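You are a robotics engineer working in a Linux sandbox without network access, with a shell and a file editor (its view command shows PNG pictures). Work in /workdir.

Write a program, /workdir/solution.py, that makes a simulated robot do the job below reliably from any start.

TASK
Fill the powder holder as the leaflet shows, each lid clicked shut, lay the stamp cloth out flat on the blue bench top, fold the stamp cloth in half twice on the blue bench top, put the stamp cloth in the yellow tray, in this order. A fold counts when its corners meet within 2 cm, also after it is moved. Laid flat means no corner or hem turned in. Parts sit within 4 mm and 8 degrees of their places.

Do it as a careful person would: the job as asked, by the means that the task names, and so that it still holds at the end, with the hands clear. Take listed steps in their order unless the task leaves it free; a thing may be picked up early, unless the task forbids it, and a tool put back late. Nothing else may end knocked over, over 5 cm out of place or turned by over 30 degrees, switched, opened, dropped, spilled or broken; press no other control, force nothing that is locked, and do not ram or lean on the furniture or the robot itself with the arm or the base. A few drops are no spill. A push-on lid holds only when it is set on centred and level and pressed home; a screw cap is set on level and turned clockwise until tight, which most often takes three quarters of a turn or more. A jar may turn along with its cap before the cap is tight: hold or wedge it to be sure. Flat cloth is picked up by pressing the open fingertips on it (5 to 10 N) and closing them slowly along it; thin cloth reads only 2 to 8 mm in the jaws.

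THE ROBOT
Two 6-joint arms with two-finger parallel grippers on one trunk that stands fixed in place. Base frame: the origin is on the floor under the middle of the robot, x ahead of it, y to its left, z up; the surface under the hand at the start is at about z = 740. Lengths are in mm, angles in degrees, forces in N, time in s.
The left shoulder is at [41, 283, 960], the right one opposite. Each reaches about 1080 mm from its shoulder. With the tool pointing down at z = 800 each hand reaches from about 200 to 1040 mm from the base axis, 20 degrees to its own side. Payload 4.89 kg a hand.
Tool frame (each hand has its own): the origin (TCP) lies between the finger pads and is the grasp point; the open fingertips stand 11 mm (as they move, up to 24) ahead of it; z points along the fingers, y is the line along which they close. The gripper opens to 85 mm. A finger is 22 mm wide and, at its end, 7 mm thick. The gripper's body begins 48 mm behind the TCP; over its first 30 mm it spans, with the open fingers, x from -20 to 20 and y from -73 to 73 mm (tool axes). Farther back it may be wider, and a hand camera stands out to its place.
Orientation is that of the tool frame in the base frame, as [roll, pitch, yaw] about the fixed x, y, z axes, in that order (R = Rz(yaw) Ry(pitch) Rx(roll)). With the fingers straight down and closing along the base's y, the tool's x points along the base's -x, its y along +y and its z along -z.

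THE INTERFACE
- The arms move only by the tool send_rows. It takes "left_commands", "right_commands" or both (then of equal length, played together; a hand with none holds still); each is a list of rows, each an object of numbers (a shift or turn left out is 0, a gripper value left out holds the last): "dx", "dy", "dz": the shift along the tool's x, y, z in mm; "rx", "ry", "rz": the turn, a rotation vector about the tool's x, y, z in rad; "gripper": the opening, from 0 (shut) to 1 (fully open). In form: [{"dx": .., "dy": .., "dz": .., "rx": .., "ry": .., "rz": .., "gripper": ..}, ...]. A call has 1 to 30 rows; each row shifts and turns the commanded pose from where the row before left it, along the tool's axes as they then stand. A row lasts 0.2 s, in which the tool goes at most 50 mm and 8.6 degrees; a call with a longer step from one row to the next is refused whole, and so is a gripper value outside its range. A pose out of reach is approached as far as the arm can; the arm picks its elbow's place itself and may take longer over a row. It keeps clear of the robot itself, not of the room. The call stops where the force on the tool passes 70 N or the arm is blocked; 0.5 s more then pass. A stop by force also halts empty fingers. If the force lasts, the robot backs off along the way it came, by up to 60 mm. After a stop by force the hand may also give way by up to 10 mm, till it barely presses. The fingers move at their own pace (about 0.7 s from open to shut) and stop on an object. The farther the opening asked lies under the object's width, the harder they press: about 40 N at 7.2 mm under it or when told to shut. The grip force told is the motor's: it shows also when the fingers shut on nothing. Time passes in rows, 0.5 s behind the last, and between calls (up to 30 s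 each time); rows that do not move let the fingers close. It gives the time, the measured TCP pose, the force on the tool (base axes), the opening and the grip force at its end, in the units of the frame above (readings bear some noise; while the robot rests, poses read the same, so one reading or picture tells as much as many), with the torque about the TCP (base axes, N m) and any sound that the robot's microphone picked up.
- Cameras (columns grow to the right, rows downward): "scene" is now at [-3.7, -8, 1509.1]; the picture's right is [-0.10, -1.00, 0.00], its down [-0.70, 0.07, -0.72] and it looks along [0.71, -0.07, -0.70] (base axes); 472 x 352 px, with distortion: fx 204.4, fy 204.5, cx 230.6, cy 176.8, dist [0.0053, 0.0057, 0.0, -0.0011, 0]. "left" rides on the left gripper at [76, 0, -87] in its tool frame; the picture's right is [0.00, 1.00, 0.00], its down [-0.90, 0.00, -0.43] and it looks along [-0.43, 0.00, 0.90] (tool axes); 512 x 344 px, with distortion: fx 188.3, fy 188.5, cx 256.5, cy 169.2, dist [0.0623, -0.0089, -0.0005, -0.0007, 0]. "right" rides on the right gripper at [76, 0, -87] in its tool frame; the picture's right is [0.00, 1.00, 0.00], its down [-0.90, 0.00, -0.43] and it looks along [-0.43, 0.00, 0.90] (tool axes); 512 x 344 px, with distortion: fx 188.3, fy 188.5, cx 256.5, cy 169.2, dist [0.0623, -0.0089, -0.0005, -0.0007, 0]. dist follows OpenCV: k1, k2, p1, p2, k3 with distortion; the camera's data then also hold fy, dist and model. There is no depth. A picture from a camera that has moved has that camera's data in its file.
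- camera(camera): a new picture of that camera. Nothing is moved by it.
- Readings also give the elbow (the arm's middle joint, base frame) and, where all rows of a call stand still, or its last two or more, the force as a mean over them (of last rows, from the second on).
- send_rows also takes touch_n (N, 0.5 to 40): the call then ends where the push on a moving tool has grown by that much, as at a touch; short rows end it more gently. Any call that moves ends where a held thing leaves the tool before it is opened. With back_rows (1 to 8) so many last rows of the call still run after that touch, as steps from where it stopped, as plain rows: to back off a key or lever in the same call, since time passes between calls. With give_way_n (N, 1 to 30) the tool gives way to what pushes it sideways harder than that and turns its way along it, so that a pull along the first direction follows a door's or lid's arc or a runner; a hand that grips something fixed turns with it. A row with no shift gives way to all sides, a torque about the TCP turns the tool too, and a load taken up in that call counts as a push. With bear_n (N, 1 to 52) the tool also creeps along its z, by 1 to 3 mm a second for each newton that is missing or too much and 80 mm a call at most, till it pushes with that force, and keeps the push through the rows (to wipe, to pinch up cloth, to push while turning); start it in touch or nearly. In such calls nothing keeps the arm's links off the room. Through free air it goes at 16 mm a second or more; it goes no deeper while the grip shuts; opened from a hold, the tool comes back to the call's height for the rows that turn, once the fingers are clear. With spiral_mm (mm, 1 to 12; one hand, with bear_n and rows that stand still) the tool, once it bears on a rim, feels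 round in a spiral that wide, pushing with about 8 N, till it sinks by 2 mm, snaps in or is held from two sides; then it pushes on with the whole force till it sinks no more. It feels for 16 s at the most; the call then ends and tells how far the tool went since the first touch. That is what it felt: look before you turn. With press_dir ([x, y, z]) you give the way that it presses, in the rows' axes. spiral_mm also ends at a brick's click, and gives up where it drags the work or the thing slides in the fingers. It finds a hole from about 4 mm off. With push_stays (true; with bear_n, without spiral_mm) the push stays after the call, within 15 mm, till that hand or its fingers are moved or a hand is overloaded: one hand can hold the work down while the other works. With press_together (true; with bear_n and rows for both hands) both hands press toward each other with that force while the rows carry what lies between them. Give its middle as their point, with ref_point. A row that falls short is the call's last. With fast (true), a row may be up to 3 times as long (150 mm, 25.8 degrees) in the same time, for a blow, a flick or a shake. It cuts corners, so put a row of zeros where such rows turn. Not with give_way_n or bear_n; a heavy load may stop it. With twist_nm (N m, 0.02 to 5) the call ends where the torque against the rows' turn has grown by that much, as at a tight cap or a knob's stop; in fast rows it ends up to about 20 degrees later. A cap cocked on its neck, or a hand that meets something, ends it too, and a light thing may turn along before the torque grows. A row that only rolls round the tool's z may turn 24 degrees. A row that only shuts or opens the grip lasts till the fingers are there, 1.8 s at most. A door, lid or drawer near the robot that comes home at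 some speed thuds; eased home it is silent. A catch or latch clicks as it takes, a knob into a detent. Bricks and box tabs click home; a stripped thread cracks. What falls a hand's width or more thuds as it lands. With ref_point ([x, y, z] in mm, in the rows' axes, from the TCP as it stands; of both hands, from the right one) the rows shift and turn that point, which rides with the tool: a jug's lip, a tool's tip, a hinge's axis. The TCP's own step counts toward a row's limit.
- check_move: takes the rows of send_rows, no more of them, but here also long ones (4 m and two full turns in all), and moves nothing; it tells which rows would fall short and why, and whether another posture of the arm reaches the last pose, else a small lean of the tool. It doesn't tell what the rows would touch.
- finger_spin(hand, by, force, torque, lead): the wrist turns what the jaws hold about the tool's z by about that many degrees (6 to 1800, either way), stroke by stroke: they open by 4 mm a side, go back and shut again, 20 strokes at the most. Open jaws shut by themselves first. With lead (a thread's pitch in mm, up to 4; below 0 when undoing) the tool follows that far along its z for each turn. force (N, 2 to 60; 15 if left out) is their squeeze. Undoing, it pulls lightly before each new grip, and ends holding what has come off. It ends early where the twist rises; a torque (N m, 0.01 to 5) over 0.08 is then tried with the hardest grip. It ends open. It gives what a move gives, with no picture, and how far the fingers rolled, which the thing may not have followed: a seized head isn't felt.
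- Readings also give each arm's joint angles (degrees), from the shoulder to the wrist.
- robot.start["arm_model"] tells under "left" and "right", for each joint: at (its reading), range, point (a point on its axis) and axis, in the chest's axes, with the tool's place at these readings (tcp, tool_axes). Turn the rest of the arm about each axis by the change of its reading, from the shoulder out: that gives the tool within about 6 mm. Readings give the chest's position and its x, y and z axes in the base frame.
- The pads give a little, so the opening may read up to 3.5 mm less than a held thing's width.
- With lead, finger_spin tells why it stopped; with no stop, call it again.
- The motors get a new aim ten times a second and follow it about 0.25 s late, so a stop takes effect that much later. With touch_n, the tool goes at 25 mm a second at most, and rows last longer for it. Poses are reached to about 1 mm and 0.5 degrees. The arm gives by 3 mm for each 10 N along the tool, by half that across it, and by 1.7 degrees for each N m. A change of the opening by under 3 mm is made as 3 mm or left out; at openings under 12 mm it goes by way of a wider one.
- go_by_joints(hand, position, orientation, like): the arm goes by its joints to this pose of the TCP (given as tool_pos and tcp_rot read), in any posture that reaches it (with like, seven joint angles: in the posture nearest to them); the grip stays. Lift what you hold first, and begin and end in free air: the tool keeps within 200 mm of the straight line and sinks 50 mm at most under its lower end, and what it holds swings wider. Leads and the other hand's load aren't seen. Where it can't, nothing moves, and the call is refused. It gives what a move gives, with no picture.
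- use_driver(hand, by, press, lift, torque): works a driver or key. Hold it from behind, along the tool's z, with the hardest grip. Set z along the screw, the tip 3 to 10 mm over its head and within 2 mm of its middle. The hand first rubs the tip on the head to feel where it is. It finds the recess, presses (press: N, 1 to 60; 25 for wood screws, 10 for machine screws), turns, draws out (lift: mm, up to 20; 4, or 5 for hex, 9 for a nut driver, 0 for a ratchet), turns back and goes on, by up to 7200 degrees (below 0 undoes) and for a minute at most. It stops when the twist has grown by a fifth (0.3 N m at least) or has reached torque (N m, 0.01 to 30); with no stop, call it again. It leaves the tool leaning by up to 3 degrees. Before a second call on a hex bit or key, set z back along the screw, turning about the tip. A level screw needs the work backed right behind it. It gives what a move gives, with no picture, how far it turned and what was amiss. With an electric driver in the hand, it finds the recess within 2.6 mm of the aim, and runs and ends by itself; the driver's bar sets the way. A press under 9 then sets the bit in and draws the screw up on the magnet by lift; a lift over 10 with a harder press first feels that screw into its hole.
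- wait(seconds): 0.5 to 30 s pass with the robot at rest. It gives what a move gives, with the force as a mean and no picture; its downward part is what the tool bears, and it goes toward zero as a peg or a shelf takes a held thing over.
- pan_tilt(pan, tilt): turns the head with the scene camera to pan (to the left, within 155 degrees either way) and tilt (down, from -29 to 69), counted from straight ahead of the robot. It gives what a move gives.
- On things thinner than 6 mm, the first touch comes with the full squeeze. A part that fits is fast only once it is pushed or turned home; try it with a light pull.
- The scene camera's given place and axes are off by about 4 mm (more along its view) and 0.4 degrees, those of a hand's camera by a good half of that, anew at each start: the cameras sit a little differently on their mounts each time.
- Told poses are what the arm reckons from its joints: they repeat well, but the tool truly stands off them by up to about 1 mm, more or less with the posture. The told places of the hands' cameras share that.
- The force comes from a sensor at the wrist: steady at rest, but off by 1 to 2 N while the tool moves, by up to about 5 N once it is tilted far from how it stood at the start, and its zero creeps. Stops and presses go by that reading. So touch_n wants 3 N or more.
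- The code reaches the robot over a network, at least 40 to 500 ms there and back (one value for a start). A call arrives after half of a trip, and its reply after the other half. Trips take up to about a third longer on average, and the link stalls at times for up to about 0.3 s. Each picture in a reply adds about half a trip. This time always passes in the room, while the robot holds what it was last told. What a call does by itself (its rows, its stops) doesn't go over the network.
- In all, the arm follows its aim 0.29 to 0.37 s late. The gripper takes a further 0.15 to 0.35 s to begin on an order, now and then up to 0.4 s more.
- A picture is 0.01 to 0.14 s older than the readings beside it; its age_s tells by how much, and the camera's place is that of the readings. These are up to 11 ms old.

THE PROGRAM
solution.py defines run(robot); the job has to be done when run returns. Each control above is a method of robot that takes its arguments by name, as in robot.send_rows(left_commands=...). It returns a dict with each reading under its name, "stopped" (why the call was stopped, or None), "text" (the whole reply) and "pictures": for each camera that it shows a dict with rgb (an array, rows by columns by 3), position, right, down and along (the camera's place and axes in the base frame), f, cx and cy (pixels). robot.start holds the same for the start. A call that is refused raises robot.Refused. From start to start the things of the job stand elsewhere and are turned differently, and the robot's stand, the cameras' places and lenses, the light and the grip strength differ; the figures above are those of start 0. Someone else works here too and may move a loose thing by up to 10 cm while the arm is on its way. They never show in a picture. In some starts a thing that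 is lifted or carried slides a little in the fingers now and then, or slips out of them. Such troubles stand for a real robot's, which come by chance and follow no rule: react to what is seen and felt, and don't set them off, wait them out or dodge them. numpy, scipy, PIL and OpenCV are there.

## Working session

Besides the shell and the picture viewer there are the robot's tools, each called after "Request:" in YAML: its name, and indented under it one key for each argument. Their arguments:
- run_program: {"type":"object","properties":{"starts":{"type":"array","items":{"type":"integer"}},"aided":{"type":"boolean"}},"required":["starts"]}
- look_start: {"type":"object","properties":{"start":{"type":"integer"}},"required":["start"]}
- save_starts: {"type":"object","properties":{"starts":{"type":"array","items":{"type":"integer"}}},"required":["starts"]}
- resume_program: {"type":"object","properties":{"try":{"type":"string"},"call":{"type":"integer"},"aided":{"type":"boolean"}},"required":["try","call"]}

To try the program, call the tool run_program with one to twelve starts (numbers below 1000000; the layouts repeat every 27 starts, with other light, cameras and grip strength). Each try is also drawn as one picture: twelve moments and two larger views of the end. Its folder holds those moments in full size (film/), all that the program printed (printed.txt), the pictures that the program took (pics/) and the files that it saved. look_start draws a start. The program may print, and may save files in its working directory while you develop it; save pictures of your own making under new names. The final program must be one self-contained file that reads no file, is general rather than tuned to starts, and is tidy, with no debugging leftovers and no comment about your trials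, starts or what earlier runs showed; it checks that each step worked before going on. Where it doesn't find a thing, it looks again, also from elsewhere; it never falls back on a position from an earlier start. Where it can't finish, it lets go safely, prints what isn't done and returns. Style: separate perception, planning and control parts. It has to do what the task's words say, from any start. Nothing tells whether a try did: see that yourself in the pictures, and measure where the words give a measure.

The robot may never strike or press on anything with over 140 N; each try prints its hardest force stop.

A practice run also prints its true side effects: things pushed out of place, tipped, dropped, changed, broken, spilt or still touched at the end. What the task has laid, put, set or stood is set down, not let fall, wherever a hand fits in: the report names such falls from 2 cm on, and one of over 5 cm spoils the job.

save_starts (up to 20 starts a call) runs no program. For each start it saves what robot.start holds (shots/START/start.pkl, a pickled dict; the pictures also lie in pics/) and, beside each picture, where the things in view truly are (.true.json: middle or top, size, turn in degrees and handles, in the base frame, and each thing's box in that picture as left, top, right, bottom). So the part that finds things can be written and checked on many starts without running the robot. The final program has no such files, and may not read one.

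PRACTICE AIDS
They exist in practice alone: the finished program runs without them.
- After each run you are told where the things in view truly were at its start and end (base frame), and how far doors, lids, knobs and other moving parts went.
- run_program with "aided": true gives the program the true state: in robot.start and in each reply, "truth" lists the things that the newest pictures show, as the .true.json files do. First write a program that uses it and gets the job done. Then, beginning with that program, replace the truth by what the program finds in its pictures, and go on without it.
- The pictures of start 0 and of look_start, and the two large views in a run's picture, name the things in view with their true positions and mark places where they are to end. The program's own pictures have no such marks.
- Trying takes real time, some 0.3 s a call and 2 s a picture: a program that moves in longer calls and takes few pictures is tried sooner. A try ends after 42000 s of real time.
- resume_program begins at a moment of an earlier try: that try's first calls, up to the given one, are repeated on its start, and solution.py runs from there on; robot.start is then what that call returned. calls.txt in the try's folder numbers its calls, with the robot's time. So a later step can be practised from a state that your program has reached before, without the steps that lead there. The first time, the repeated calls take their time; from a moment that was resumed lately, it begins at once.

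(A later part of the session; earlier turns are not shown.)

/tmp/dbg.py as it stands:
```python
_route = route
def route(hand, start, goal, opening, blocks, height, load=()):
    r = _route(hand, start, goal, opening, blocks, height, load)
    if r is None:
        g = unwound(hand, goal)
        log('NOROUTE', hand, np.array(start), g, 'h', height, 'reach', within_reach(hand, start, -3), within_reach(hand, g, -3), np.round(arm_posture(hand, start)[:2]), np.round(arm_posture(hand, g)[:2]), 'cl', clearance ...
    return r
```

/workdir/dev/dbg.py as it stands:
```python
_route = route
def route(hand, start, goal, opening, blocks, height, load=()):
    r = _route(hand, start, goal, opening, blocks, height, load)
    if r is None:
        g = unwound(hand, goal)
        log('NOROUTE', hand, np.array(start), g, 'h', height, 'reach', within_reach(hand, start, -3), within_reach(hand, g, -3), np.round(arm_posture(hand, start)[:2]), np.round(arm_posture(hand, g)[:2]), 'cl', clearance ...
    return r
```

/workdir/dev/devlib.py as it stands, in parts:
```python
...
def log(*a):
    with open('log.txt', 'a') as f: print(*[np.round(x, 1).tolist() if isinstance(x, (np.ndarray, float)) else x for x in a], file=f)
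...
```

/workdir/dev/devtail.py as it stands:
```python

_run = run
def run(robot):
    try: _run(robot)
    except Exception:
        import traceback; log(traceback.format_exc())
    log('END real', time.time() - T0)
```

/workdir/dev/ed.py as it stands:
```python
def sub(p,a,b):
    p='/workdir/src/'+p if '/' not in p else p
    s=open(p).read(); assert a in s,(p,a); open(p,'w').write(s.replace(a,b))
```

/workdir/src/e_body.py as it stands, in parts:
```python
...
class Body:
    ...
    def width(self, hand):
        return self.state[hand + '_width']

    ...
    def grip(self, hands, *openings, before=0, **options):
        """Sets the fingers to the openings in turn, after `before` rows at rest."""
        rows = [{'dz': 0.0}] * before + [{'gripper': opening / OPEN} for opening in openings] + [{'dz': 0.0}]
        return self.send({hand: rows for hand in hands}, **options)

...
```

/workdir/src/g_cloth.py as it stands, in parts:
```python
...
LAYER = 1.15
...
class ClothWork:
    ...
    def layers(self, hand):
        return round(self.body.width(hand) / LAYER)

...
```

View /workdir/tmp/a.png

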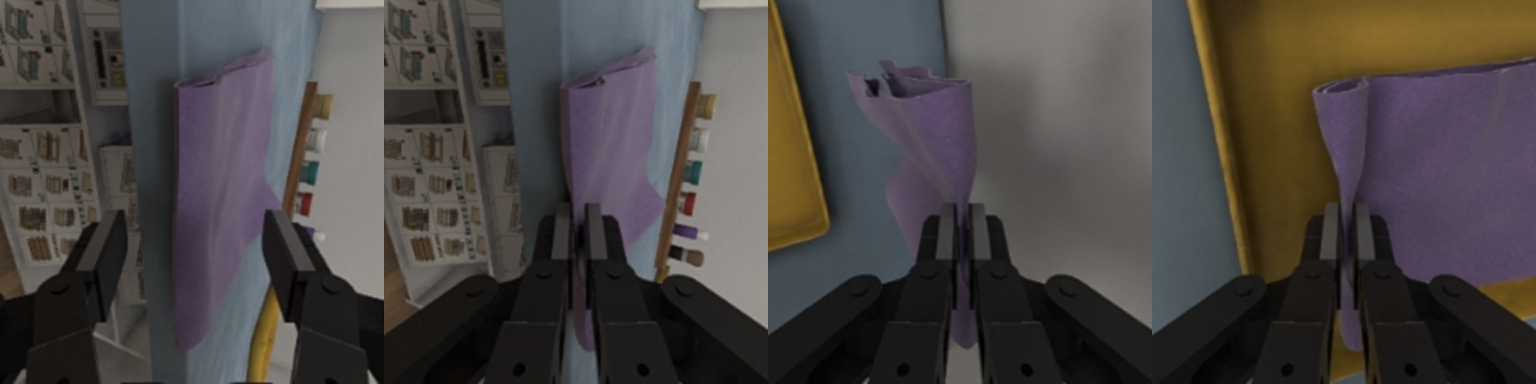

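```bash
cd /workdir; python3 - <<'E'
import glob, re
rows = []
for f in sorted(glob.glob('runs/02[2-5]_start*/log.txt') + glob.glob('runs/03*_start*/log.txt')):
    L = open(f).read().split('\n'); two = one = None; before = None
    for i, l in enumerate(L):
        m = re.match(r'\s+take \d+ \[([\d.]+), ([\d.]+)\]', l)
        if m: one, two = two, (float(m[1]), float(m[2]))
        m = re.match(r'L\d+.* d \[([\d,]+)\]', l)
        if m: before = max(map(int, m[1].split(',')))
        m = re.match(r'\s+take \d+ \[([\d.]+)\]', l)
        if m:
            nxt = next((x for x in L[i:] if re.match(r'L\d+.* d \[', x)), None)
            laid = next((x.split()[-1] for x in L[i:i + 4] if 'laid' in x), None)
            if nxt: rows.append((float(m[1]), laid, f[5:17], one, two, before, max(map(int, re.search(r' d \[([\d,]+)\]', nxt)[1].split(',')))))
for r in sorted(rows, key=lambda r: r[0]): print(*r)
E
```

```text
3.1 3.1 030_start675 (1.8, 1.8) (2.8, 2.4) 15 33
3.5 3.5 024_start645 (1.8, 1.8) (2.4, 2.8) 18 27
3.6 3.6 024_start650 (1.6, 1.6) (2.4, 2.4) 21 29
3.6 3.6 025_start665 (1.6, 1.6) (2.4, 2.4) 8 27
3.9 3.9 024_start644 (1.6, 1.6) (2.8, 2.3) 12 13
3.9 3.9 025_start662 (1.6, 1.6) (2.7, 2.3) 9 7
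4.0 4.0 024_start642 (1.6, 1.6) (2.8, 2.8) 11 10
4.0 4.0 025_start656 (1.6, 2.4) (2.9, 2.9) 19 12
4.0 4.0 025_start659 (1.6, 2.0) (2.4, 2.4) 9 9
4.1 3.7 024_start649 (1.7, 1.7) (2.4, 2.4) 10 13
4.2 3.4 024_start651 (1.5, 1.5) (3.0, 2.3) 14 14
4.3 4.3 022_start629 None None 6 33
4.3 4.1 023_start629 None None 6 8
4.3 3.9 024_start646 (2.0, 2.0) (3.1, 2.7) 9 9
4.3 4.3 025_start663 (1.6, 1.6) (3.1, 2.7) 17 15
4.3 4.0 025_start664 (1.7, 1.7) (2.6, 2.6) 10 16
4.4 4.0 024_start643 (1.5, 1.5) (2.9, 2.9) 9 15
4.4 4.4 025_start657 (1.5, 1.5) (3.3, 3.0) 15 13
4.4 4.0 025_start660 (1.6, 1.6) (2.8, 2.4) 13 10
4.5 3.8 031_start675 (1.8, 1.8) (2.8, 2.4) 15 11
4.6 4.2 025_start655 (1.9, 1.5) (3.0, 2.7) 13 15
4.6 4.6 025_start661 (1.5, 1.5) (2.3, 11.8) 9 10
4.8 4.8 025_start654 (2.0, 1.6) (3.2, 3.2) 16 14
6.0 4.0 024_start648 (1.6, 1.6) (2.4, 2.8) 8 12
6.0 4.0 025_start658 (1.6, 1.6) (2.4, 12.4) 16 16
8.1 3.6 024_start647 (1.6, 9.2) (2.3, 2.3) 10 36
12.0 2.4 024_start653 (1.6, 1.6) (2.4, 2.4) 15 197
```

```bash
cd /workdir && ls src && wc -l src/*.py && cat src/g_cloth.py
```

```text
a_geometry.py
b_view.py
c1_parts_sight.py
c2_cloth_sight.py
c3_world.py
d1_space.py
d2_parts_plan.py
d3_cloth_plan.py
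e_body.py
f_holder.py
g_cloth.py
h_main.py
  166 src/a_geometry.py
   88 src/b_view.py
  208 src/c1_parts_sight.py
  128 src/c2_cloth_sight.py
   63 src/c3_world.py
   64 src/d1_space.py
  210 src/d2_parts_plan.py
  192 src/d3_cloth_plan.py
  122 src/e_body.py
  229 src/f_holder.py
  338 src/g_cloth.py
   70 src/h_main.py
 1878 total


# ======================================================================================
# Control: the cloth. It is slid about under pressing fingertips, and taken by its faces
# where it stands out over the bench's front edge; only an untidy cloth is pinched.
# ======================================================================================

SHEET_OVERHANG = 20.0  # a single layer would droop if it stood out farther
PACK_OVERHANG = 27.0
DROOP = 3.0  # what stands out looks this much shorter from above
EDGE_GAP = 4.0
LAYER = 1.15
FOLD_TRIMS = (5.0, -1.0)  # a single hem that is let go falls short; a doubled one falls farther
SWEEP_HEIGHT = 3.6
DRAG_FORCE, PINCH_FORCE = 5.0, 7.0
LAST_PITCHES = (-20, -10, 0, 10, 20, 30)


class ClothWork:
    """Lays the cloth flat, folds it twice and puts it in the tray."""

    def __init__(self, body, world):
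        self.body, self.world = body, world
        self.line = plan_line(world, self.blocks())
        self.near = world.heap.centre
        self.folds = None  # None until the cloth has lain flat
        self.open_sides = []  # the bearing of each fold's open side
        self.doubts = np.zeros(4)  # how unlikely it is that the FAR, LEFT, NEAR or RIGHT side is a whole hem
        self.attempts = self.hem_lays = self.misses = 0
        self.smoothed = False
        self.chance = np.random.default_rng(0)

    def blocks(self):
        world = self.world
        return [block for block in world.blocks() if block not in (world.heap, world.tray)] + walls_of(world.tray)

    def view_from_above(self, place):
        hand = 'left' if place[1] > -70 else 'right'
        pose = np.array([max(place[0] - 10, self.world.front + 85), place[1], 1040, 0, 0, 0])
        self.body.go_alone(hand, drawn_in(hand, pose), self.blocks(), OPEN)
        return self.body.look(hand)

    def look(self):
        """Looks down on the cloth, following it until it shows whole."""
        world = self.world
        for _ in range(4):
            view = self.view_from_above(self.near)
            cloth = Cloth.seen_in(view, self.near, BENCH_Z + (7 if world.tray.gap(self.near) < 0 else 2))
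            if cloth is None:
                survey(self.body, world, ['cloth'])
                self.near = world.heap.centre if world.heap else self.near
                continue
            edge = find_front(view, world.front - EDGE_ROUNDING)
            world.front = world.front if edge is None else edge + EDGE_ROUNDING
            moved, self.near = np.linalg.norm(cloth.centre - self.near), cloth.centre
            if cloth.whole or moved < 25:
                return cloth
        raise Trouble('the cloth is not to be seen')

    def layers(self, hand):
        return round(self.body.width(hand) / LAYER)

    def touch_down(self, poses, opening):
        """Brings the fingertips to just over the bench; gives the push read in free air, which presses have to add."""
        goals = {hand: self.body.parked(hand) for hand in HANDS} | {h: shifted(pose, dz=75) for h, pose in poses.items()}
        self.body.travel(goals, self.blocks(), opening, 835)
        zero = max(0.0, *map(self.body.push, poses))
        self.body.go({h: [shifted(pose, dz=z) for z in (45, 22, 11, 6)] for h, pose in poses.items()}, step=32)
        return zero

    def rise(self, hands):
        self.body.go({hand: [drawn_in(hand, shifted(self.body.pose(hand), dz=z)) for z in (12, 24, 40, 80)] for hand in hands})

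    def shove(self, cloth, point, goal, turn=0.0):
        """Slides and turns the whole cloth under one hand so that `point` comes to `goal`."""
        inside = np.array([self.world.front + 48, -np.inf])
        end = np.maximum(goal + turned(np.maximum(cloth.centre, inside) - point, turn), inside)
        opening = 70 if cloth.spread > 0.4 else 50
        plan = plan_shove(point + turned(end - goal, -turn), end, turn, opening, self.blocks())
        if plan is None:
            raise Trouble('the cloth is out of reach')
        hand, poses = plan
        force = DRAG_FORCE + self.touch_down({hand: poses[0]}, opening)
        self.body.grip([hand], before=5, bear_n=force)
        self.body.go({hand: self.body.pose(hand) + poses[1] - poses[0]}, step=10, swing=7, bear_n=force)
        self.rise([hand])
        self.near = goal + turned(cloth.centre - point, turn)
        self.open_sides = [way + turn for way in self.open_sides]

    def smooth(self, cloth):
        """Sweeps a fingertip out over each corner that stands up, which lays it down; gives the cloth as it then is."""
        self.smoothed, corners = True, cloth.corners[cloth.gaps > 5.5]
        for corner in corners:
            way = unit(corner - cloth.centre)
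            plan = plan_shove(corner - 40 * way, corner + 4 * way, 0, 0, self.blocks())
            if plan is not None:
                hand, poses = plan
                self.touch_down({hand: poses[0]}, 0)
                self.body.go({hand: [shifted(pose, dz=SWEEP_HEIGHT) for pose in poses]}, step=10)
                self.rise([hand])
        return self.look() if len(corners) else cloth

    def tow(self, cloth, ends):
        """Draws a single layer by the ends of a hem until that stands out over the edge; tells whether it could."""
        body = self.body
        goal = np.array([self.world.front - SHEET_OVERHANG, np.clip(ends[:, 1].mean(), self.line - 50, self.line + 50)])
        plan = plan_tow(ends, goal, self.blocks())
        if plan is None:
            return False
        force = DRAG_FORCE + self.touch_down(plan[0], 0)
        body.grip(HANDS, before=5, bear_n=force)
        starts = {hand: body.pose(hand) for hand in HANDS}
        goals = {hand: shifted(pose, dz=starts[hand][2] - pose[2]) for hand, pose in plan[1].items()}
        body.go(swing(starts, goals, 4), step=8, swing=5, bear_n=force)
        self.rise(HANDS)
        self.near = goal + [np.linalg.norm(cloth.centre - ends.mean(0)), 0]
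        return True

    def offer(self, cloth, side):
        """Slides that side squarely over the front edge; gives its ends and those of the opposite side, left first."""
        edge = self.world.front - (PACK_OVERHANG + 4 * (self.misses % 2) if self.folds else SHEET_OVERHANG)
        near = cloth.side(side)
        for tolerance in (6, 7.5, 9):
            if self.folds or not self.tow(cloth, near):
                self.shove(cloth, near.mean(0), np.array([edge, self.line]), wrap(-90 - bearing(near[1] - near[0])))
            cloth = self.look()
            near, far = cloth.hanging_side(self.folds > 0)
            if np.abs(near[:, 0] - DROOP - edge).max() < tolerance:
                return near, far
        raise Trouble('the cloth does not slide to the edge')

    def take(self, places, splay=0.0, height=2.0, yaws=FACE_YAW, layers=range(1, 20)):
        """Grips the overhanging cloth by its faces at these y; gives the fingertips' points and their pitch."""
        body = self.body
        tips = {hand: np.array([self.world.front - EDGE_GAP, y, BENCH_Z + height]) for hand, y in places.items()}

        def way_in(hand, pitch):
            steps = ((70, 130, 20), (60, 60, pitch - 15), (48, 8, pitch), (24, 0, pitch), (6, 0, pitch), (0, 0, pitch))
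            return np.array([tip_pose(tips[hand] + [-x, 0, z], p, yaws[hand], splay) for x, z, p in steps])

        pitch = first_reachable(tips, (65, 58, 50), way_in)
        goals = {hand: way_in(hand, pitch)[0] if hand in tips else body.parked(hand) for hand in HANDS}
        opening = 46 + 2 * height
        body.travel(goals, self.blocks(), opening)
        body.go({hand: way_in(hand, pitch)[1:] for hand in tips}, step=40, swing=12)
        body.grip(tips, 0)
        if not all(self.layers(hand) in layers for hand in tips):
            body.grip(tips, 25, 0)
        if not all(self.layers(hand) in layers for hand in tips):
            self.misses += 1
            body.grip(tips, opening)
            body.go({hand: [shifted(body.pose(hand), dx=-45, dz=z) for z in (0, 125)] for hand in tips})
            raise Trouble('the fingers have no good hold of the cloth')
        self.misses = 0
        return tips, pitch

    def let_go(self, hands, play=14):
        """Opens a little and draws the fingers off the hem, which then falls flat."""
        self.body.grip(hands, play + max(map(self.body.width, hands)))
        poses = {hand: self.body.pose(hand) for hand in hands}
        way = unit(sum(-axes_of(pose)[:, 2] for pose in poses.values()))
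        self.body.go({hand: [drawn_in(hand, shifted(pose, *way * back)) for back in (12, 24, 36, 90)]
                      for hand, pose in poses.items()})

    def trail(self, yaws, span, length):
        """Lifts the cloth till it hangs by that length, and lays it down by drawing it in over the front edge."""
        body, front, far, hands = self.body, self.world.front, length + 8, list(yaws)

        def poses(hand, steps, pitch):
            y = self.line + SIDE[hand] * span / 2
            return np.array([tip_pose([front + x, y, BENCH_Z + z], pitch, yaws[hand]) for x, z in steps])

        def move(*steps, **options):
            pitch = first_reachable(hands, (0, 10, 20, 30, 40), lambda hand, pitch: poses(hand, steps, pitch))
            arrived = body.go({hand: poses(hand, steps, pitch) for hand in hands}, **options)
            return arrived and all(self.layers(hand) for hand in hands)

        top, over_edge = max(length, 250) + 50, False
        if len(hands) == 1:
            body.go({hand: drawn_in(hand, shifted(body.pose(hand), dz=200)) for hand in hands}, step=30)
            move((45, 410), step=30)
        else:
            body.go(swing({h: body.pose(h) for h in HANDS}, {h: poses(h, [(45, 150)], 0)[0] for h in HANDS}), step=30)
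            if move((45, top), step=35):
                span = min(span + 100, CLOTH_SIZE[0])
                move((45, top), step=4, touch_n=4)
                span = body.pose('left')[1] - body.pose('right')[1] - 6
                over_edge = move((-35, top - 15), (-35, 80), step=35)
        for _ in range(2):
            if move(*([(40, 45)] if over_edge else [(45, top), (110, top / 2)]), step=35):
                break
        for _ in range(2):
            if move((far - 22, 25), (far, 8), step=24):
                break
        self.near, self.smoothed = np.array([front + 25 + length / 2, self.line]), False

    def lay_by_pinch(self, pinches, opening):
        """Pinches the cloth and lays it out from there; tells whether any of the pinches was within reach."""
        body = self.body
        pinches = [pinch._replace(cost=pinch.cost + self.chance.uniform(0, 6 * self.attempts - 6)) for pinch in pinches]
        plan = plan_lift(pinches, opening, self.world.front, self.blocks())
        if plan is None:
            return False
        pinch, poses = plan
        zero = self.touch_down(poses, opening)
        closing = [{'dx': 0.1 * (-1) ** k, 'gripper': width / OPEN}
                   for k, width in enumerate(np.arange(opening - 5, 13, -5))]
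        body.send(dict.fromkeys(poses, [{'dz': 0.0}] * 4 + closing + [{'gripper': 0.0}, {'dz': 0.0}]), bear_n=PINCH_FORCE + zero)
        holding = all(self.layers(hand) for hand in poses)
        if holding:
            turn, span = lift_of(pinch)
            body.go({hand: [shifted(body.pose(hand), dz=z) for z in (15, 35, 60)] for hand in poses})
            self.trail({hand: pose[3] + turn for hand, pose in poses.items()}, span, pinch.length)
            self.doubts, self.hem_lays = np.array([25.0, 0, -12, 0]), 0
        body.grip(poses, opening, before=3, bear_n=DRAG_FORCE + zero)
        if holding:
            body.go({hand: wiped(hand, body.pose(hand), opening) for hand in poses}, step=6, bear_n=DRAG_FORCE + zero)
        self.rise(poses)
        return True

    def lay_by_hem(self, cloth, ends):
        """Takes a hem that faces the robot by its faces, and lays the cloth out from it; tells whether it could."""
        length = length_from(ends)
        if not self.tow(cloth, ends):
            return False
        self.hem_lays += 1
        self.doubts = np.array([25.0, 0, 22 * self.hem_lays - 12, 0])
        ends = self.look().overhang(self.world.front)
        if ends is None or ends[0, 1] - ends[1, 1] < 170:
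            return True
        tips, pitch = self.take({hand: end[1] - 17 * SIDE[hand] for hand, end in zip(HANDS, ends)})
        self.doubts[[LEFT, RIGHT]] = [10 * min(self.body.width(hand), 3) - 20 for hand in HANDS]
        self.body.go({hand: [tip_pose(tips[hand] + [x, 0, z], share * pitch, FACE_YAW[hand])
                             for x, z, share in ((0, 25, 0.9), (20, 100, 0.4))] for hand in HANDS}, step=30)
        self.trail(FACE_YAW, tips['left'][1] - tips['right'][1], length - SHEET_OVERHANG - 1)
        self.let_go(HANDS)
        return True

    def spread_out(self, cloth):
        """Does the most promising thing toward a flat cloth."""
        if self.open_sides:
            self.doubts = np.where(np.arange(4) == quarter(self.open_sides[0]), -25.0, 25.0)
        way = heading(self.open_sides or [self.chance.uniform(0, 360)]).sum(0)
        self.attempts += 1
        opening = self.chance.choice([36, 44, 52]) if self.attempts > 3 else 44
        hem = best_hem(cloth, self.doubts + self.chance.uniform(0, 2 * self.attempts, 4) - self.attempts)
        if cloth.overhang(self.world.front) is not None:
            return self.shove(cloth, cloth.centre, cloth.centre + [45, 0])
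        if cloth.spread < 0.28 or self.attempts % 9 == 0 or self.world.tray.gap(cloth.centre) < 0:
            point, done = cloth.centre, self.lay_by_pinch(corner_pinches(cloth, way, opening), opening)
        elif hem is None:
            point, done = cloth.centre, self.lay_by_pinch(heap_pinches(cloth, self.doubts, opening), opening)
        else:
            facing, first, last = hem
            ends = cloth.outline[[first, last]]
            point, done = ends.mean(0), (facing == NEAR and not self.open_sides and self.lay_by_hem(cloth, ends)
                                         or self.lay_by_pinch(hem_pinches(cloth, first, last, opening), opening))
        if done:
            self.open_sides = []
        else:
            self.bring_near(cloth, point)

    def bring_near(self, cloth, point):
        """Slides a point of the cloth to where both hands reach it, or turns the cloth if it is there already."""
        shift = np.array([self.world.front + 25 - cloth.outline[:, 0].min(), np.clip(self.line - point[1], -170, 170)])
        self.shove(cloth, cloth.centre, cloth.centre + shift, 0 if np.linalg.norm(shift) > 30 else 50)

    def fold(self, cloth, side):
        """Carries that side of the cloth over to the opposite one."""
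        near, far = self.offer(cloth, side)
        splay = np.clip((190 - (near[0, 1] - near[1, 1])) / 5, 0, 14)
        insets = {hand: 28 if self.folds and SIDE[hand] * heading(self.open_sides[0])[1] < 0 else 18 for hand in HANDS}
        tips, pitch = self.take({hand: end[1] - insets[hand] * SIDE[hand] for hand, end in zip(HANDS, near)}, splay)
        trim = [FOLD_TRIMS[self.folds], 0]
        carries = {hand: at_height(end + (tips[hand][:2] - start) * [-1, 1] + trim, BENCH_Z + 10) - tips[hand]
                   for hand, start, end in zip(HANDS, near, far)}

        def path(hand, last_pitch):
            points = tips[hand] + FOLD_WAY[:, :1] * carries[hand] + FOLD_WAY[:, 1:] * carries[hand][0] * UP
            pitches = np.interp(FOLD_WAY[:, 0], [0, 0.45, 0.9], [pitch, max(last_pitch, 0), last_pitch])
            return np.array([tip_pose(p, a, FACE_YAW[hand], splay) for p, a in zip(points, pitches)])

        last_pitch = first_reachable(HANDS, LAST_PITCHES, path)
        self.open_sides.append(0.0)
        self.body.go({hand: path(hand, last_pitch) for hand in HANDS}, step=18)
        self.let_go(HANDS)
        self.near = (3 * far + near).mean(0) / 4

    def sight_tray(self):
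        tray = find_tray([self.view_from_above(self.world.tray.centre)], self.world.grid)
        if tray is None or tray.half.min() < 92:
            raise Trouble('the tray is not where it was')
        self.world.tray = tray

    def stow(self, cloth):
        """Takes the folded cloth by its crease and draws it into the tray, so that its corners trail flat."""
        body, hand = self.body, 'right'
        self.sight_tray()
        near, far = self.offer(cloth, cloth.side_facing(-heading(self.open_sides[1])))
        length = far[:, 0].mean() - self.world.front + EDGE_GAP
        plan = plan_stow(self.world.tray, length, (far - near)[:, 0].mean(), self.blocks())
        if plan is None:
            raise Trouble('the tray is out of reach')
        place = near[:, 1].mean() + self.chance.uniform(-5, 5) + (0, 12, -12)[self.misses % 3]
        layers = range(3 - self.misses // 4, 6 + self.misses // 2)
        tips, pitch = self.take({hand: place}, height=6, yaws={hand: STOW_YAW}, layers=layers)
        lift = [tip_pose(tips[hand] + length * np.array([x, 0, z]), pitch * (1 - x), STOW_YAW)
                for x, z in ((0.05, 0.2), (0.35, 0.55), (0.75, 0.95), (0.85, 1.9))]
        turn, poses = plan
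        above_parts = drawn_in(hand, shifted(poses[0], dz=28))
        if body.go({hand: lift}, step=18) and body.go({hand: [above_parts, poses[0]]}, step=22):
            body.go({hand: traced(poses, 3)[1:]}, step=12)
        self.let_go([hand], 20)
        self.near, self.open_sides = self.world.tray.centre, [way + turn for way in self.open_sides]

    def advance(self):
        """Looks how far the cloth has come and takes the next step; tells whether it lies folded in the tray."""
        cloth = self.look()
        if cloth.is_spread() and cloth.outline[:, 0].min() > self.world.front - 6 and not self.smoothed:
            cloth = self.smooth(cloth)
        in_tray = self.world.tray.gap(cloth.outline) < 0
        if cloth.is_flat() and (self.folds == 0 or cloth.outline[:, 0].min() > self.world.front - 6):
            self.folds, self.open_sides, self.attempts, self.hem_lays = 0, [], 0, 0
            self.fold(cloth, cloth.side_facing([-1, 0]))
        elif self.folds in (0, 1) and self.open_sides and cloth.is_folded(1):
            self.folds, self.open_sides = 1, self.open_sides[:1]
            self.fold(cloth, cloth.side_facing([-1, 0.5], (1, 3)))
        elif self.folds and len(self.open_sides) == 2 and cloth.is_folded(2) and in_tray.all() == in_tray.any():
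            self.folds = 2
            if in_tray.all():
                return True
            self.stow(cloth)
        elif cloth.is_flat():
            self.shove(cloth, cloth.centre, cloth.centre + [self.world.front + 8 - cloth.outline[:, 0].min(), 0])
        else:
            self.folds = None
            self.spread_out(cloth)
        return False
```

```bash
cd /workdir && cp -r src tmp/src_before_width && python3 - <<'E'
exec(open('/workdir/dev/ed.py').read())
sub('g_cloth.py', '''    def layers(self, hand):
        return round(self.body.width(hand) / LAYER)
''', '''    def holding(self, hands, layers=ANY_LAYERS):
        return all(layers[0] < self.body.width(hand) / LAYER < layers[1] for hand in hands)
''')
sub('g_cloth.py', 'LAYER = 1.15\n', 'LAYER, ANY_LAYERS = 1.15, (0.5, 20)\n')
sub('g_cloth.py', 'layers=range(1, 20)):', 'layers=ANY_LAYERS):')
sub('g_cloth.py', '''        if not all(self.layers(hand) in layers for hand in tips):
            body.grip(tips, 25, 0)
        if not all(self.layers(hand) in layers for hand in tips):
''', '''        if not self.holding(tips, layers):
            body.grip(tips, 25, 0)
        if not self.holding(tips, layers):
''')
sub('g_cloth.py', 'return arrived and all(self.layers(hand) for hand in hands)', 'return arrived and self.holding(hands)')
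sub('g_cloth.py', 'holding = all(self.layers(hand) for hand in poses)', 'holding = self.holding(poses)')
sub('g_cloth.py', 'layers = range(3 - self.misses // 4, 6 + self.misses // 2)', 'layers = (3.25 - 0.75 * (self.misses // 4), 5.5 + self.misses // 2)')
E
grep -n "layers" src/*.py dev/*.py | head -30; cat src/h_main.py; cat src/e_body.py
```

```text
src/c2_cloth_sight.py:91:        """The ends, left first, of the side that faces the robot and of the far one; squared if its layers blur them."""
src/d3_cloth_plan.py:172:    The cloth is `depth` long, and `length` of it hangs from the right hand. The rim keeps its layers together.
src/g_cloth.py:60:    def holding(self, hands, layers=ANY_LAYERS):
src/g_cloth.py:61:        return all(layers[0] < self.body.width(hand) / LAYER < layers[1] for hand in hands)
src/g_cloth.py:132:    def take(self, places, splay=0.0, height=2.0, yaws=FACE_YAW, layers=ANY_LAYERS):
src/g_cloth.py:147:        if not self.holding(tips, layers):
src/g_cloth.py:149:        if not self.holding(tips, layers):
src/g_cloth.py:305:        layers = (3.25 - 0.75 * (self.misses // 4), 5.5 + self.misses // 2)
src/g_cloth.py:306:        tips, pitch = self.take({hand: place}, height=6, yaws={hand: STOW_YAW}, layers=layers)
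dev/sim.py:54:            if Heap(s.Q,0).gap(tip)<12 and tip[2]<756: s.s[h+'_width']=1.2*s.layers; return
dev/sim.py:56:    layers=1
dev/simcloth.py:9:    s.lays=getattr(s,'lays',0)+1; r.layers=1
dev/simcloth.py:14:    lo,hi=r.Q.min(0),r.Q.max(0); r.Q=rect((lo[0]+hi[0])/2,hi[0],(lo[1]+hi[1])/2,hi[1]-lo[1]); r.layers*=2; r.nf=getattr(r,'nf',0)+1
dev/simcloth.py:20:    if w<1 and s.s[h+'_width']>12 and len(r.P)==sum(f[2]>742 for f in r.P.values()) and s.H.gap(p+M[:,2]*21)>0 and Heap(s.Q,0).gap(p+M[:,2]*21)<30 and p[2]<790: s.s[h+'_width']=1.2*s.layers; return


# ======================================================================================
# The job.
# ======================================================================================

class Job:
    """Takes the steps in their order, and looks over the bench anew whenever one of them goes wrong."""

    def __init__(self, robot):
        self.body, self.world = Body(robot), World()
        self.missing = THINGS
        self.cloth_steps = ['lay the cloth flat', 'fold it', 'fold it again', 'put it in the tray']

    def find(self, needed):
        """Makes sure that it is known where these things are."""
        if set(needed) & set(self.missing):
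            self.body.clear_hands()
            self.missing = survey(self.body, self.world, needed)
        absent = [name for name in needed if name in self.missing]
        if absent:
            raise Trouble(f'the {absent[0]} is not to be found')

    def persist(self, step, needed, tries):
        """Repeats a step that needs these things until it tells that its work is done; tells whether it was."""
        for _ in range(tries):
            try:
                self.find(needed)
                if step():
                    return True
            except Trouble as trouble:
                print(f'Looking again, as {trouble}.')
                self.missing = THINGS
        return False

    def parts_left(self):
        return [part for part in PARTS if part not in self.world.placed or part in self.world.unshut]

    def fill_holder(self):
        """Fills the holder and slides it out of the cloth's way; tells whether it is full."""
        world, work = self.world, HolderWork(self.body, self.world)
        self.persist(lambda: True, THINGS, 2)
        self.persist(lambda: work.slide(filling_cost(world), 0.7), ['holder'], 8)
        for part in PARTS * 2:
            if [left for left in self.parts_left() if left.hole == part.hole][:1] == [part]:
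                self.persist(lambda: work.advance(part), ['holder', part.name], 7)
        if not self.parts_left():
            self.persist(lambda: work.slide(parking_cost(world), 0.2), ['holder'], 8)
        return not self.parts_left()

    def put_cloth_away(self):
        if self.persist(lambda: True, ['cloth', 'tray'], 3):
            work = ClothWork(self.body, self.world)
            done = self.persist(work.advance, ['cloth'], 140)
            del self.cloth_steps[:4 if done else 0 if work.folds is None else work.folds + 1]

    def finish(self):
        undone = [f'{"shut" if part in LIDS else "put in"} the {part.name}' for part in self.parts_left()] + self.cloth_steps
        print(f'Not done: {", ".join(undone)}.' if undone else 'The job is done.')
        with contextlib.suppress(Trouble):
            self.body.clear_hands()


def run(robot):
    job = Job(robot)
    try:
        if job.fill_holder():
            job.put_cloth_away()
    finally:
        job.finish()


# ======================================================================================
# Control: the arms.
# ======================================================================================

def other(hand):
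    return HANDS[hand == 'left']


class Trouble(Exception):
    """A step that did not go as planned."""


class Body:
    """Moves the hands along poses of the base frame, and takes their pictures."""

    def __init__(self, robot):
        self.robot = robot
        self.state = robot.start
        self.cast = dict.fromkeys(HANDS)
        self.mount = {}
        self.heard = ''

    def pose(self, hand):
        axes = Rotation.from_euler('xyz', self.state[hand + '_tcp_rot'], degrees=True).as_matrix()
        return unwound(hand, pose_from(self.state[hand + '_tool_pos'], axes))

    def width(self, hand):
        return self.state[hand + '_width']

    def push(self, hand):
        """The force that is read along the fingers."""
        return float(-axes_of(self.pose(hand))[:, 2] @ self.state[hand + '_contact_force'])

    def look(self, hand):
        view = View(self.robot.camera(camera=hand)['pictures'][hand], self.cast[hand], self.mount.get(hand))
        self.cast[hand] = view.cast
        return view

    def send(self, rows, **options):
        """Plays rows for one or both hands; tells whether they ran to their end."""
        for k in range(0, len(next(iter(rows.values()))), 30):
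            try:
                self.state = self.robot.send_rows(**{h + '_commands': r[k:k + 30] for h, r in rows.items()}, **options)
            except self.robot.Refused as refusal:
                raise Trouble('the robot refused a move') from refusal
            self.heard += str(self.state.get('heard') or '')
            if self.state['stopped'] or 'out of reach' in self.state['text']:
                return False
        return True

    def go(self, paths, grip=None, step=45.0, swing=8.0, **options):
        """Takes each hand through its poses, the hands keeping time; tells whether they arrived."""
        tracks = {h: np.vstack([self.pose(h), unwound(h, np.atleast_2d(p))]) for h, p in paths.items()}
        legs = [np.diff(track, axis=0) for track in tracks.values()]
        lengths = [np.maximum(np.linalg.norm(leg[:, :3], axis=1) / step, np.linalg.norm(leg[:, 3:], axis=1) / swing)
                   for leg in legs]
        counts = np.ceil(np.max(lengths, 0)).astype(int).clip(1)
        rows = {}
        for hand, track in tracks.items():
            poses = np.vstack([track[0]] + [np.linspace(a, b, n + 1)[1:] for a, b, n in zip(track, track[1:], counts)])
            axes = axes_of(poses)
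            shifts = np.einsum('nji,nj->ni', axes[:-1], np.diff(poses[:, :3], axis=0))
            turns = Rotation.from_matrix(axes[:-1].transpose(0, 2, 1) @ axes[1:]).as_rotvec()
            rows[hand] = [dict(zip(('dx', 'dy', 'dz', 'rx', 'ry', 'rz'), row))
                          for row in np.hstack([shifts, turns]).tolist()]
            if grip is not None:
                rows[hand][0]['gripper'] = grip / OPEN
        if swing > 8.5 or step > 49:
            options['fast'] = True
        return self.send(rows, **options)

    def grip(self, hands, *openings, before=0, **options):
        """Sets the fingers to the openings in turn, after `before` rows at rest."""
        rows = [{'dz': 0.0}] * before + [{'gripper': opening / OPEN} for opening in openings] + [{'dz': 0.0}]
        return self.send({hand: rows for hand in hands}, **options)

    def bear_down(self, hand, force, **options):
        """Presses straight down with that force, from a touch."""
        down = axes_of(self.pose(hand)).T @ -UP
        return self.send({hand: [{'dz': 0.0}] * 8}, bear_n=force, press_dir=down.tolist(), **options)

    def travel(self, goals, blocks, grip=None, height=TRAVEL_Z, load=()):
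        """Takes the hands to their goals, together where there is room for that, else in turn."""
        routes = {hand: route(hand, self.pose(hand), goal, max(self.width(hand), grip or 0), blocks, height, load)
                  for hand, goal in goals.items()}
        if any(poses is None for poses in routes.values()):
            raise Trouble('there is no free way for the hand')
        for stages in ([HANDS], [HANDS[:1], HANDS[1:]], [HANDS[1:], HANDS[:1]]):
            now = {hand: self.pose(hand) for hand in HANDS}
            least = min(15, hands_apart(*now.values()) - 1)
            for stage in stages:
                ways = {h: traced(routes[h]) if h in stage and h in routes else now[h][None] for h in HANDS}
                if hands_apart(*ways.values(), opening=60).min() < least:
                    break
                now = {hand: ways[hand][-1] for hand in HANDS}
            else:
                for paths in ({h: routes[h][1:] for h in stage if h in routes} for stage in stages):
                    if paths and not self.go(paths, grip, *((36, 8) if load else (60, 18))):
                        raise Trouble('the hand was stopped on its way')
                return
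        raise Trouble("the hands are in each other's way")

    def parked(self, hand):
        """A pose out of the other hand's way."""
        return np.array([*PARKED[hand], np.clip(self.pose(hand)[3], -120, 120), 0, 0])

    def go_alone(self, hand, goal, blocks, grip=None, height=TRAVEL_Z):
        """Takes one hand to its goal and the other out of its way."""
        self.travel({hand: goal, other(hand): self.parked(other(hand))}, blocks, grip, height)

    def clear_hands(self):
        """Sets down whatever the hands hold, lets go of it and lifts them off the bench."""
        for hand in HANDS:
            pose, width = self.pose(hand), self.width(hand)
            if self.state[hand + '_grip_force'] > 10 and width > 1:
                self.go({hand: shifted(pose, dz=min(BENCH_Z + 24 - pose[2], -1))}, touch_n=4)
                self.grip([hand], min(width + 16, OPEN))
            pose = self.pose(hand)
            if pose[2] < SIGHT_Z - 5:
                self.go({hand: [drawn_in(hand, shifted(pose, dz=z)) for z in (15, SIGHT_Z + 10 - pose[2])]})
```

```bash
cd /workdir && cat dev/dry.sh dev/build.sh; ls dev; nproc; grep -n "width" dev/mock*.py | head -30
```

```text
#!/bin/bash
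# dry runs of several starts, two at a time, with terse output
cd /workdir; printf '%s\n' "$@" | xargs -P 2 -I{} sh -c 'OMP_NUM_THREADS=1 timeout ${TMO:-150} python3 dev/sim.py {} 1 > /tmp/o{}.txt 2>&1'
for s in "$@"; do grep -v -E '^Trying|^$' /tmp/o$s.txt | tail -${N:-5} | cut -c1-170; grep -h -E "NOROUTE|TROUBLE|Error" /tmp/mock/start$s/log.txt | head -2 | cut -c1-200; done
cd /workdir; cat src/*.py dev/devlib.py "$@" dev/devtail.py > solution.py
base0.py
body0.py
bot1.py
build.sh
cam0.py
cl.sh
clothlib.py
dbg.py
devlib.py
devtail.py
dry.sh
e1.py
e10.py
e2.py
e3.py
e4.py
e5.py
e6.py
e7.py
e8.py
e9.py
ed.py
f1.py
fo.sh
g_cloth_015.py.txt
g_cloth_017.py.txt
g_cloth_018.py.txt
g_cloth_019.py.txt
g_cloth_024.py.txt
kin.py
lab.py
mock0.py
mock1.py
mock2.py
mock3.py
seed.py
sim.py
simcloth.py
trace.py
trace2.py
x20.py
x21.py
x22.py
x23.py
y1.py
y2.py
y3.py
2
dev/mock0.py:23:                if 'gripper' in r: s.s[h+'_width']=max(2,85*r['gripper'])
```

```bash
cd /workdir && grep -n "\.layers(" dev/*.py | head; bash dev/build.sh dev/trace.py dev/trace2.py dev/dbg.py dev/x22.py && SKIP=1 TMO=200 N=1 timeout 420 dev/dry.sh 0 12; tail -3 /tmp/mock/start0/log.txt /tmp/mock/start12/log.txt | cut -c1-200
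```

```text
0 calls 94 pics 20 clock 231 cpu 11 placed 10
12 calls 94 pics 20 clock 226 cpu 11 placed 10tail: option used in invalid context -- 3
```

```bash
cd /workdir && for s in 0 12; do tail -n 3 /tmp/mock/start$s/log.txt | cut -c1-200; done; cat src/*.py > solution.py; python3 -m pyflakes solution.py 2>/dev/null; python3 -c "import ast;ast.parse(open('solution.py').read())"; awk '{ if (length($0)>m) m=length($0) } END {print m}' solution.py; wc -l solution.py; cp solution.py tmp/solution_032.py
```

```text
L10 p20 t231 0.233 [143,118,144,117] g2 | 
DONE
END real 10.6
L10 p20 t226 0.233 [144,118,144,117] g2 | 
DONE
END real 11.2
129
1878 solution.py
```

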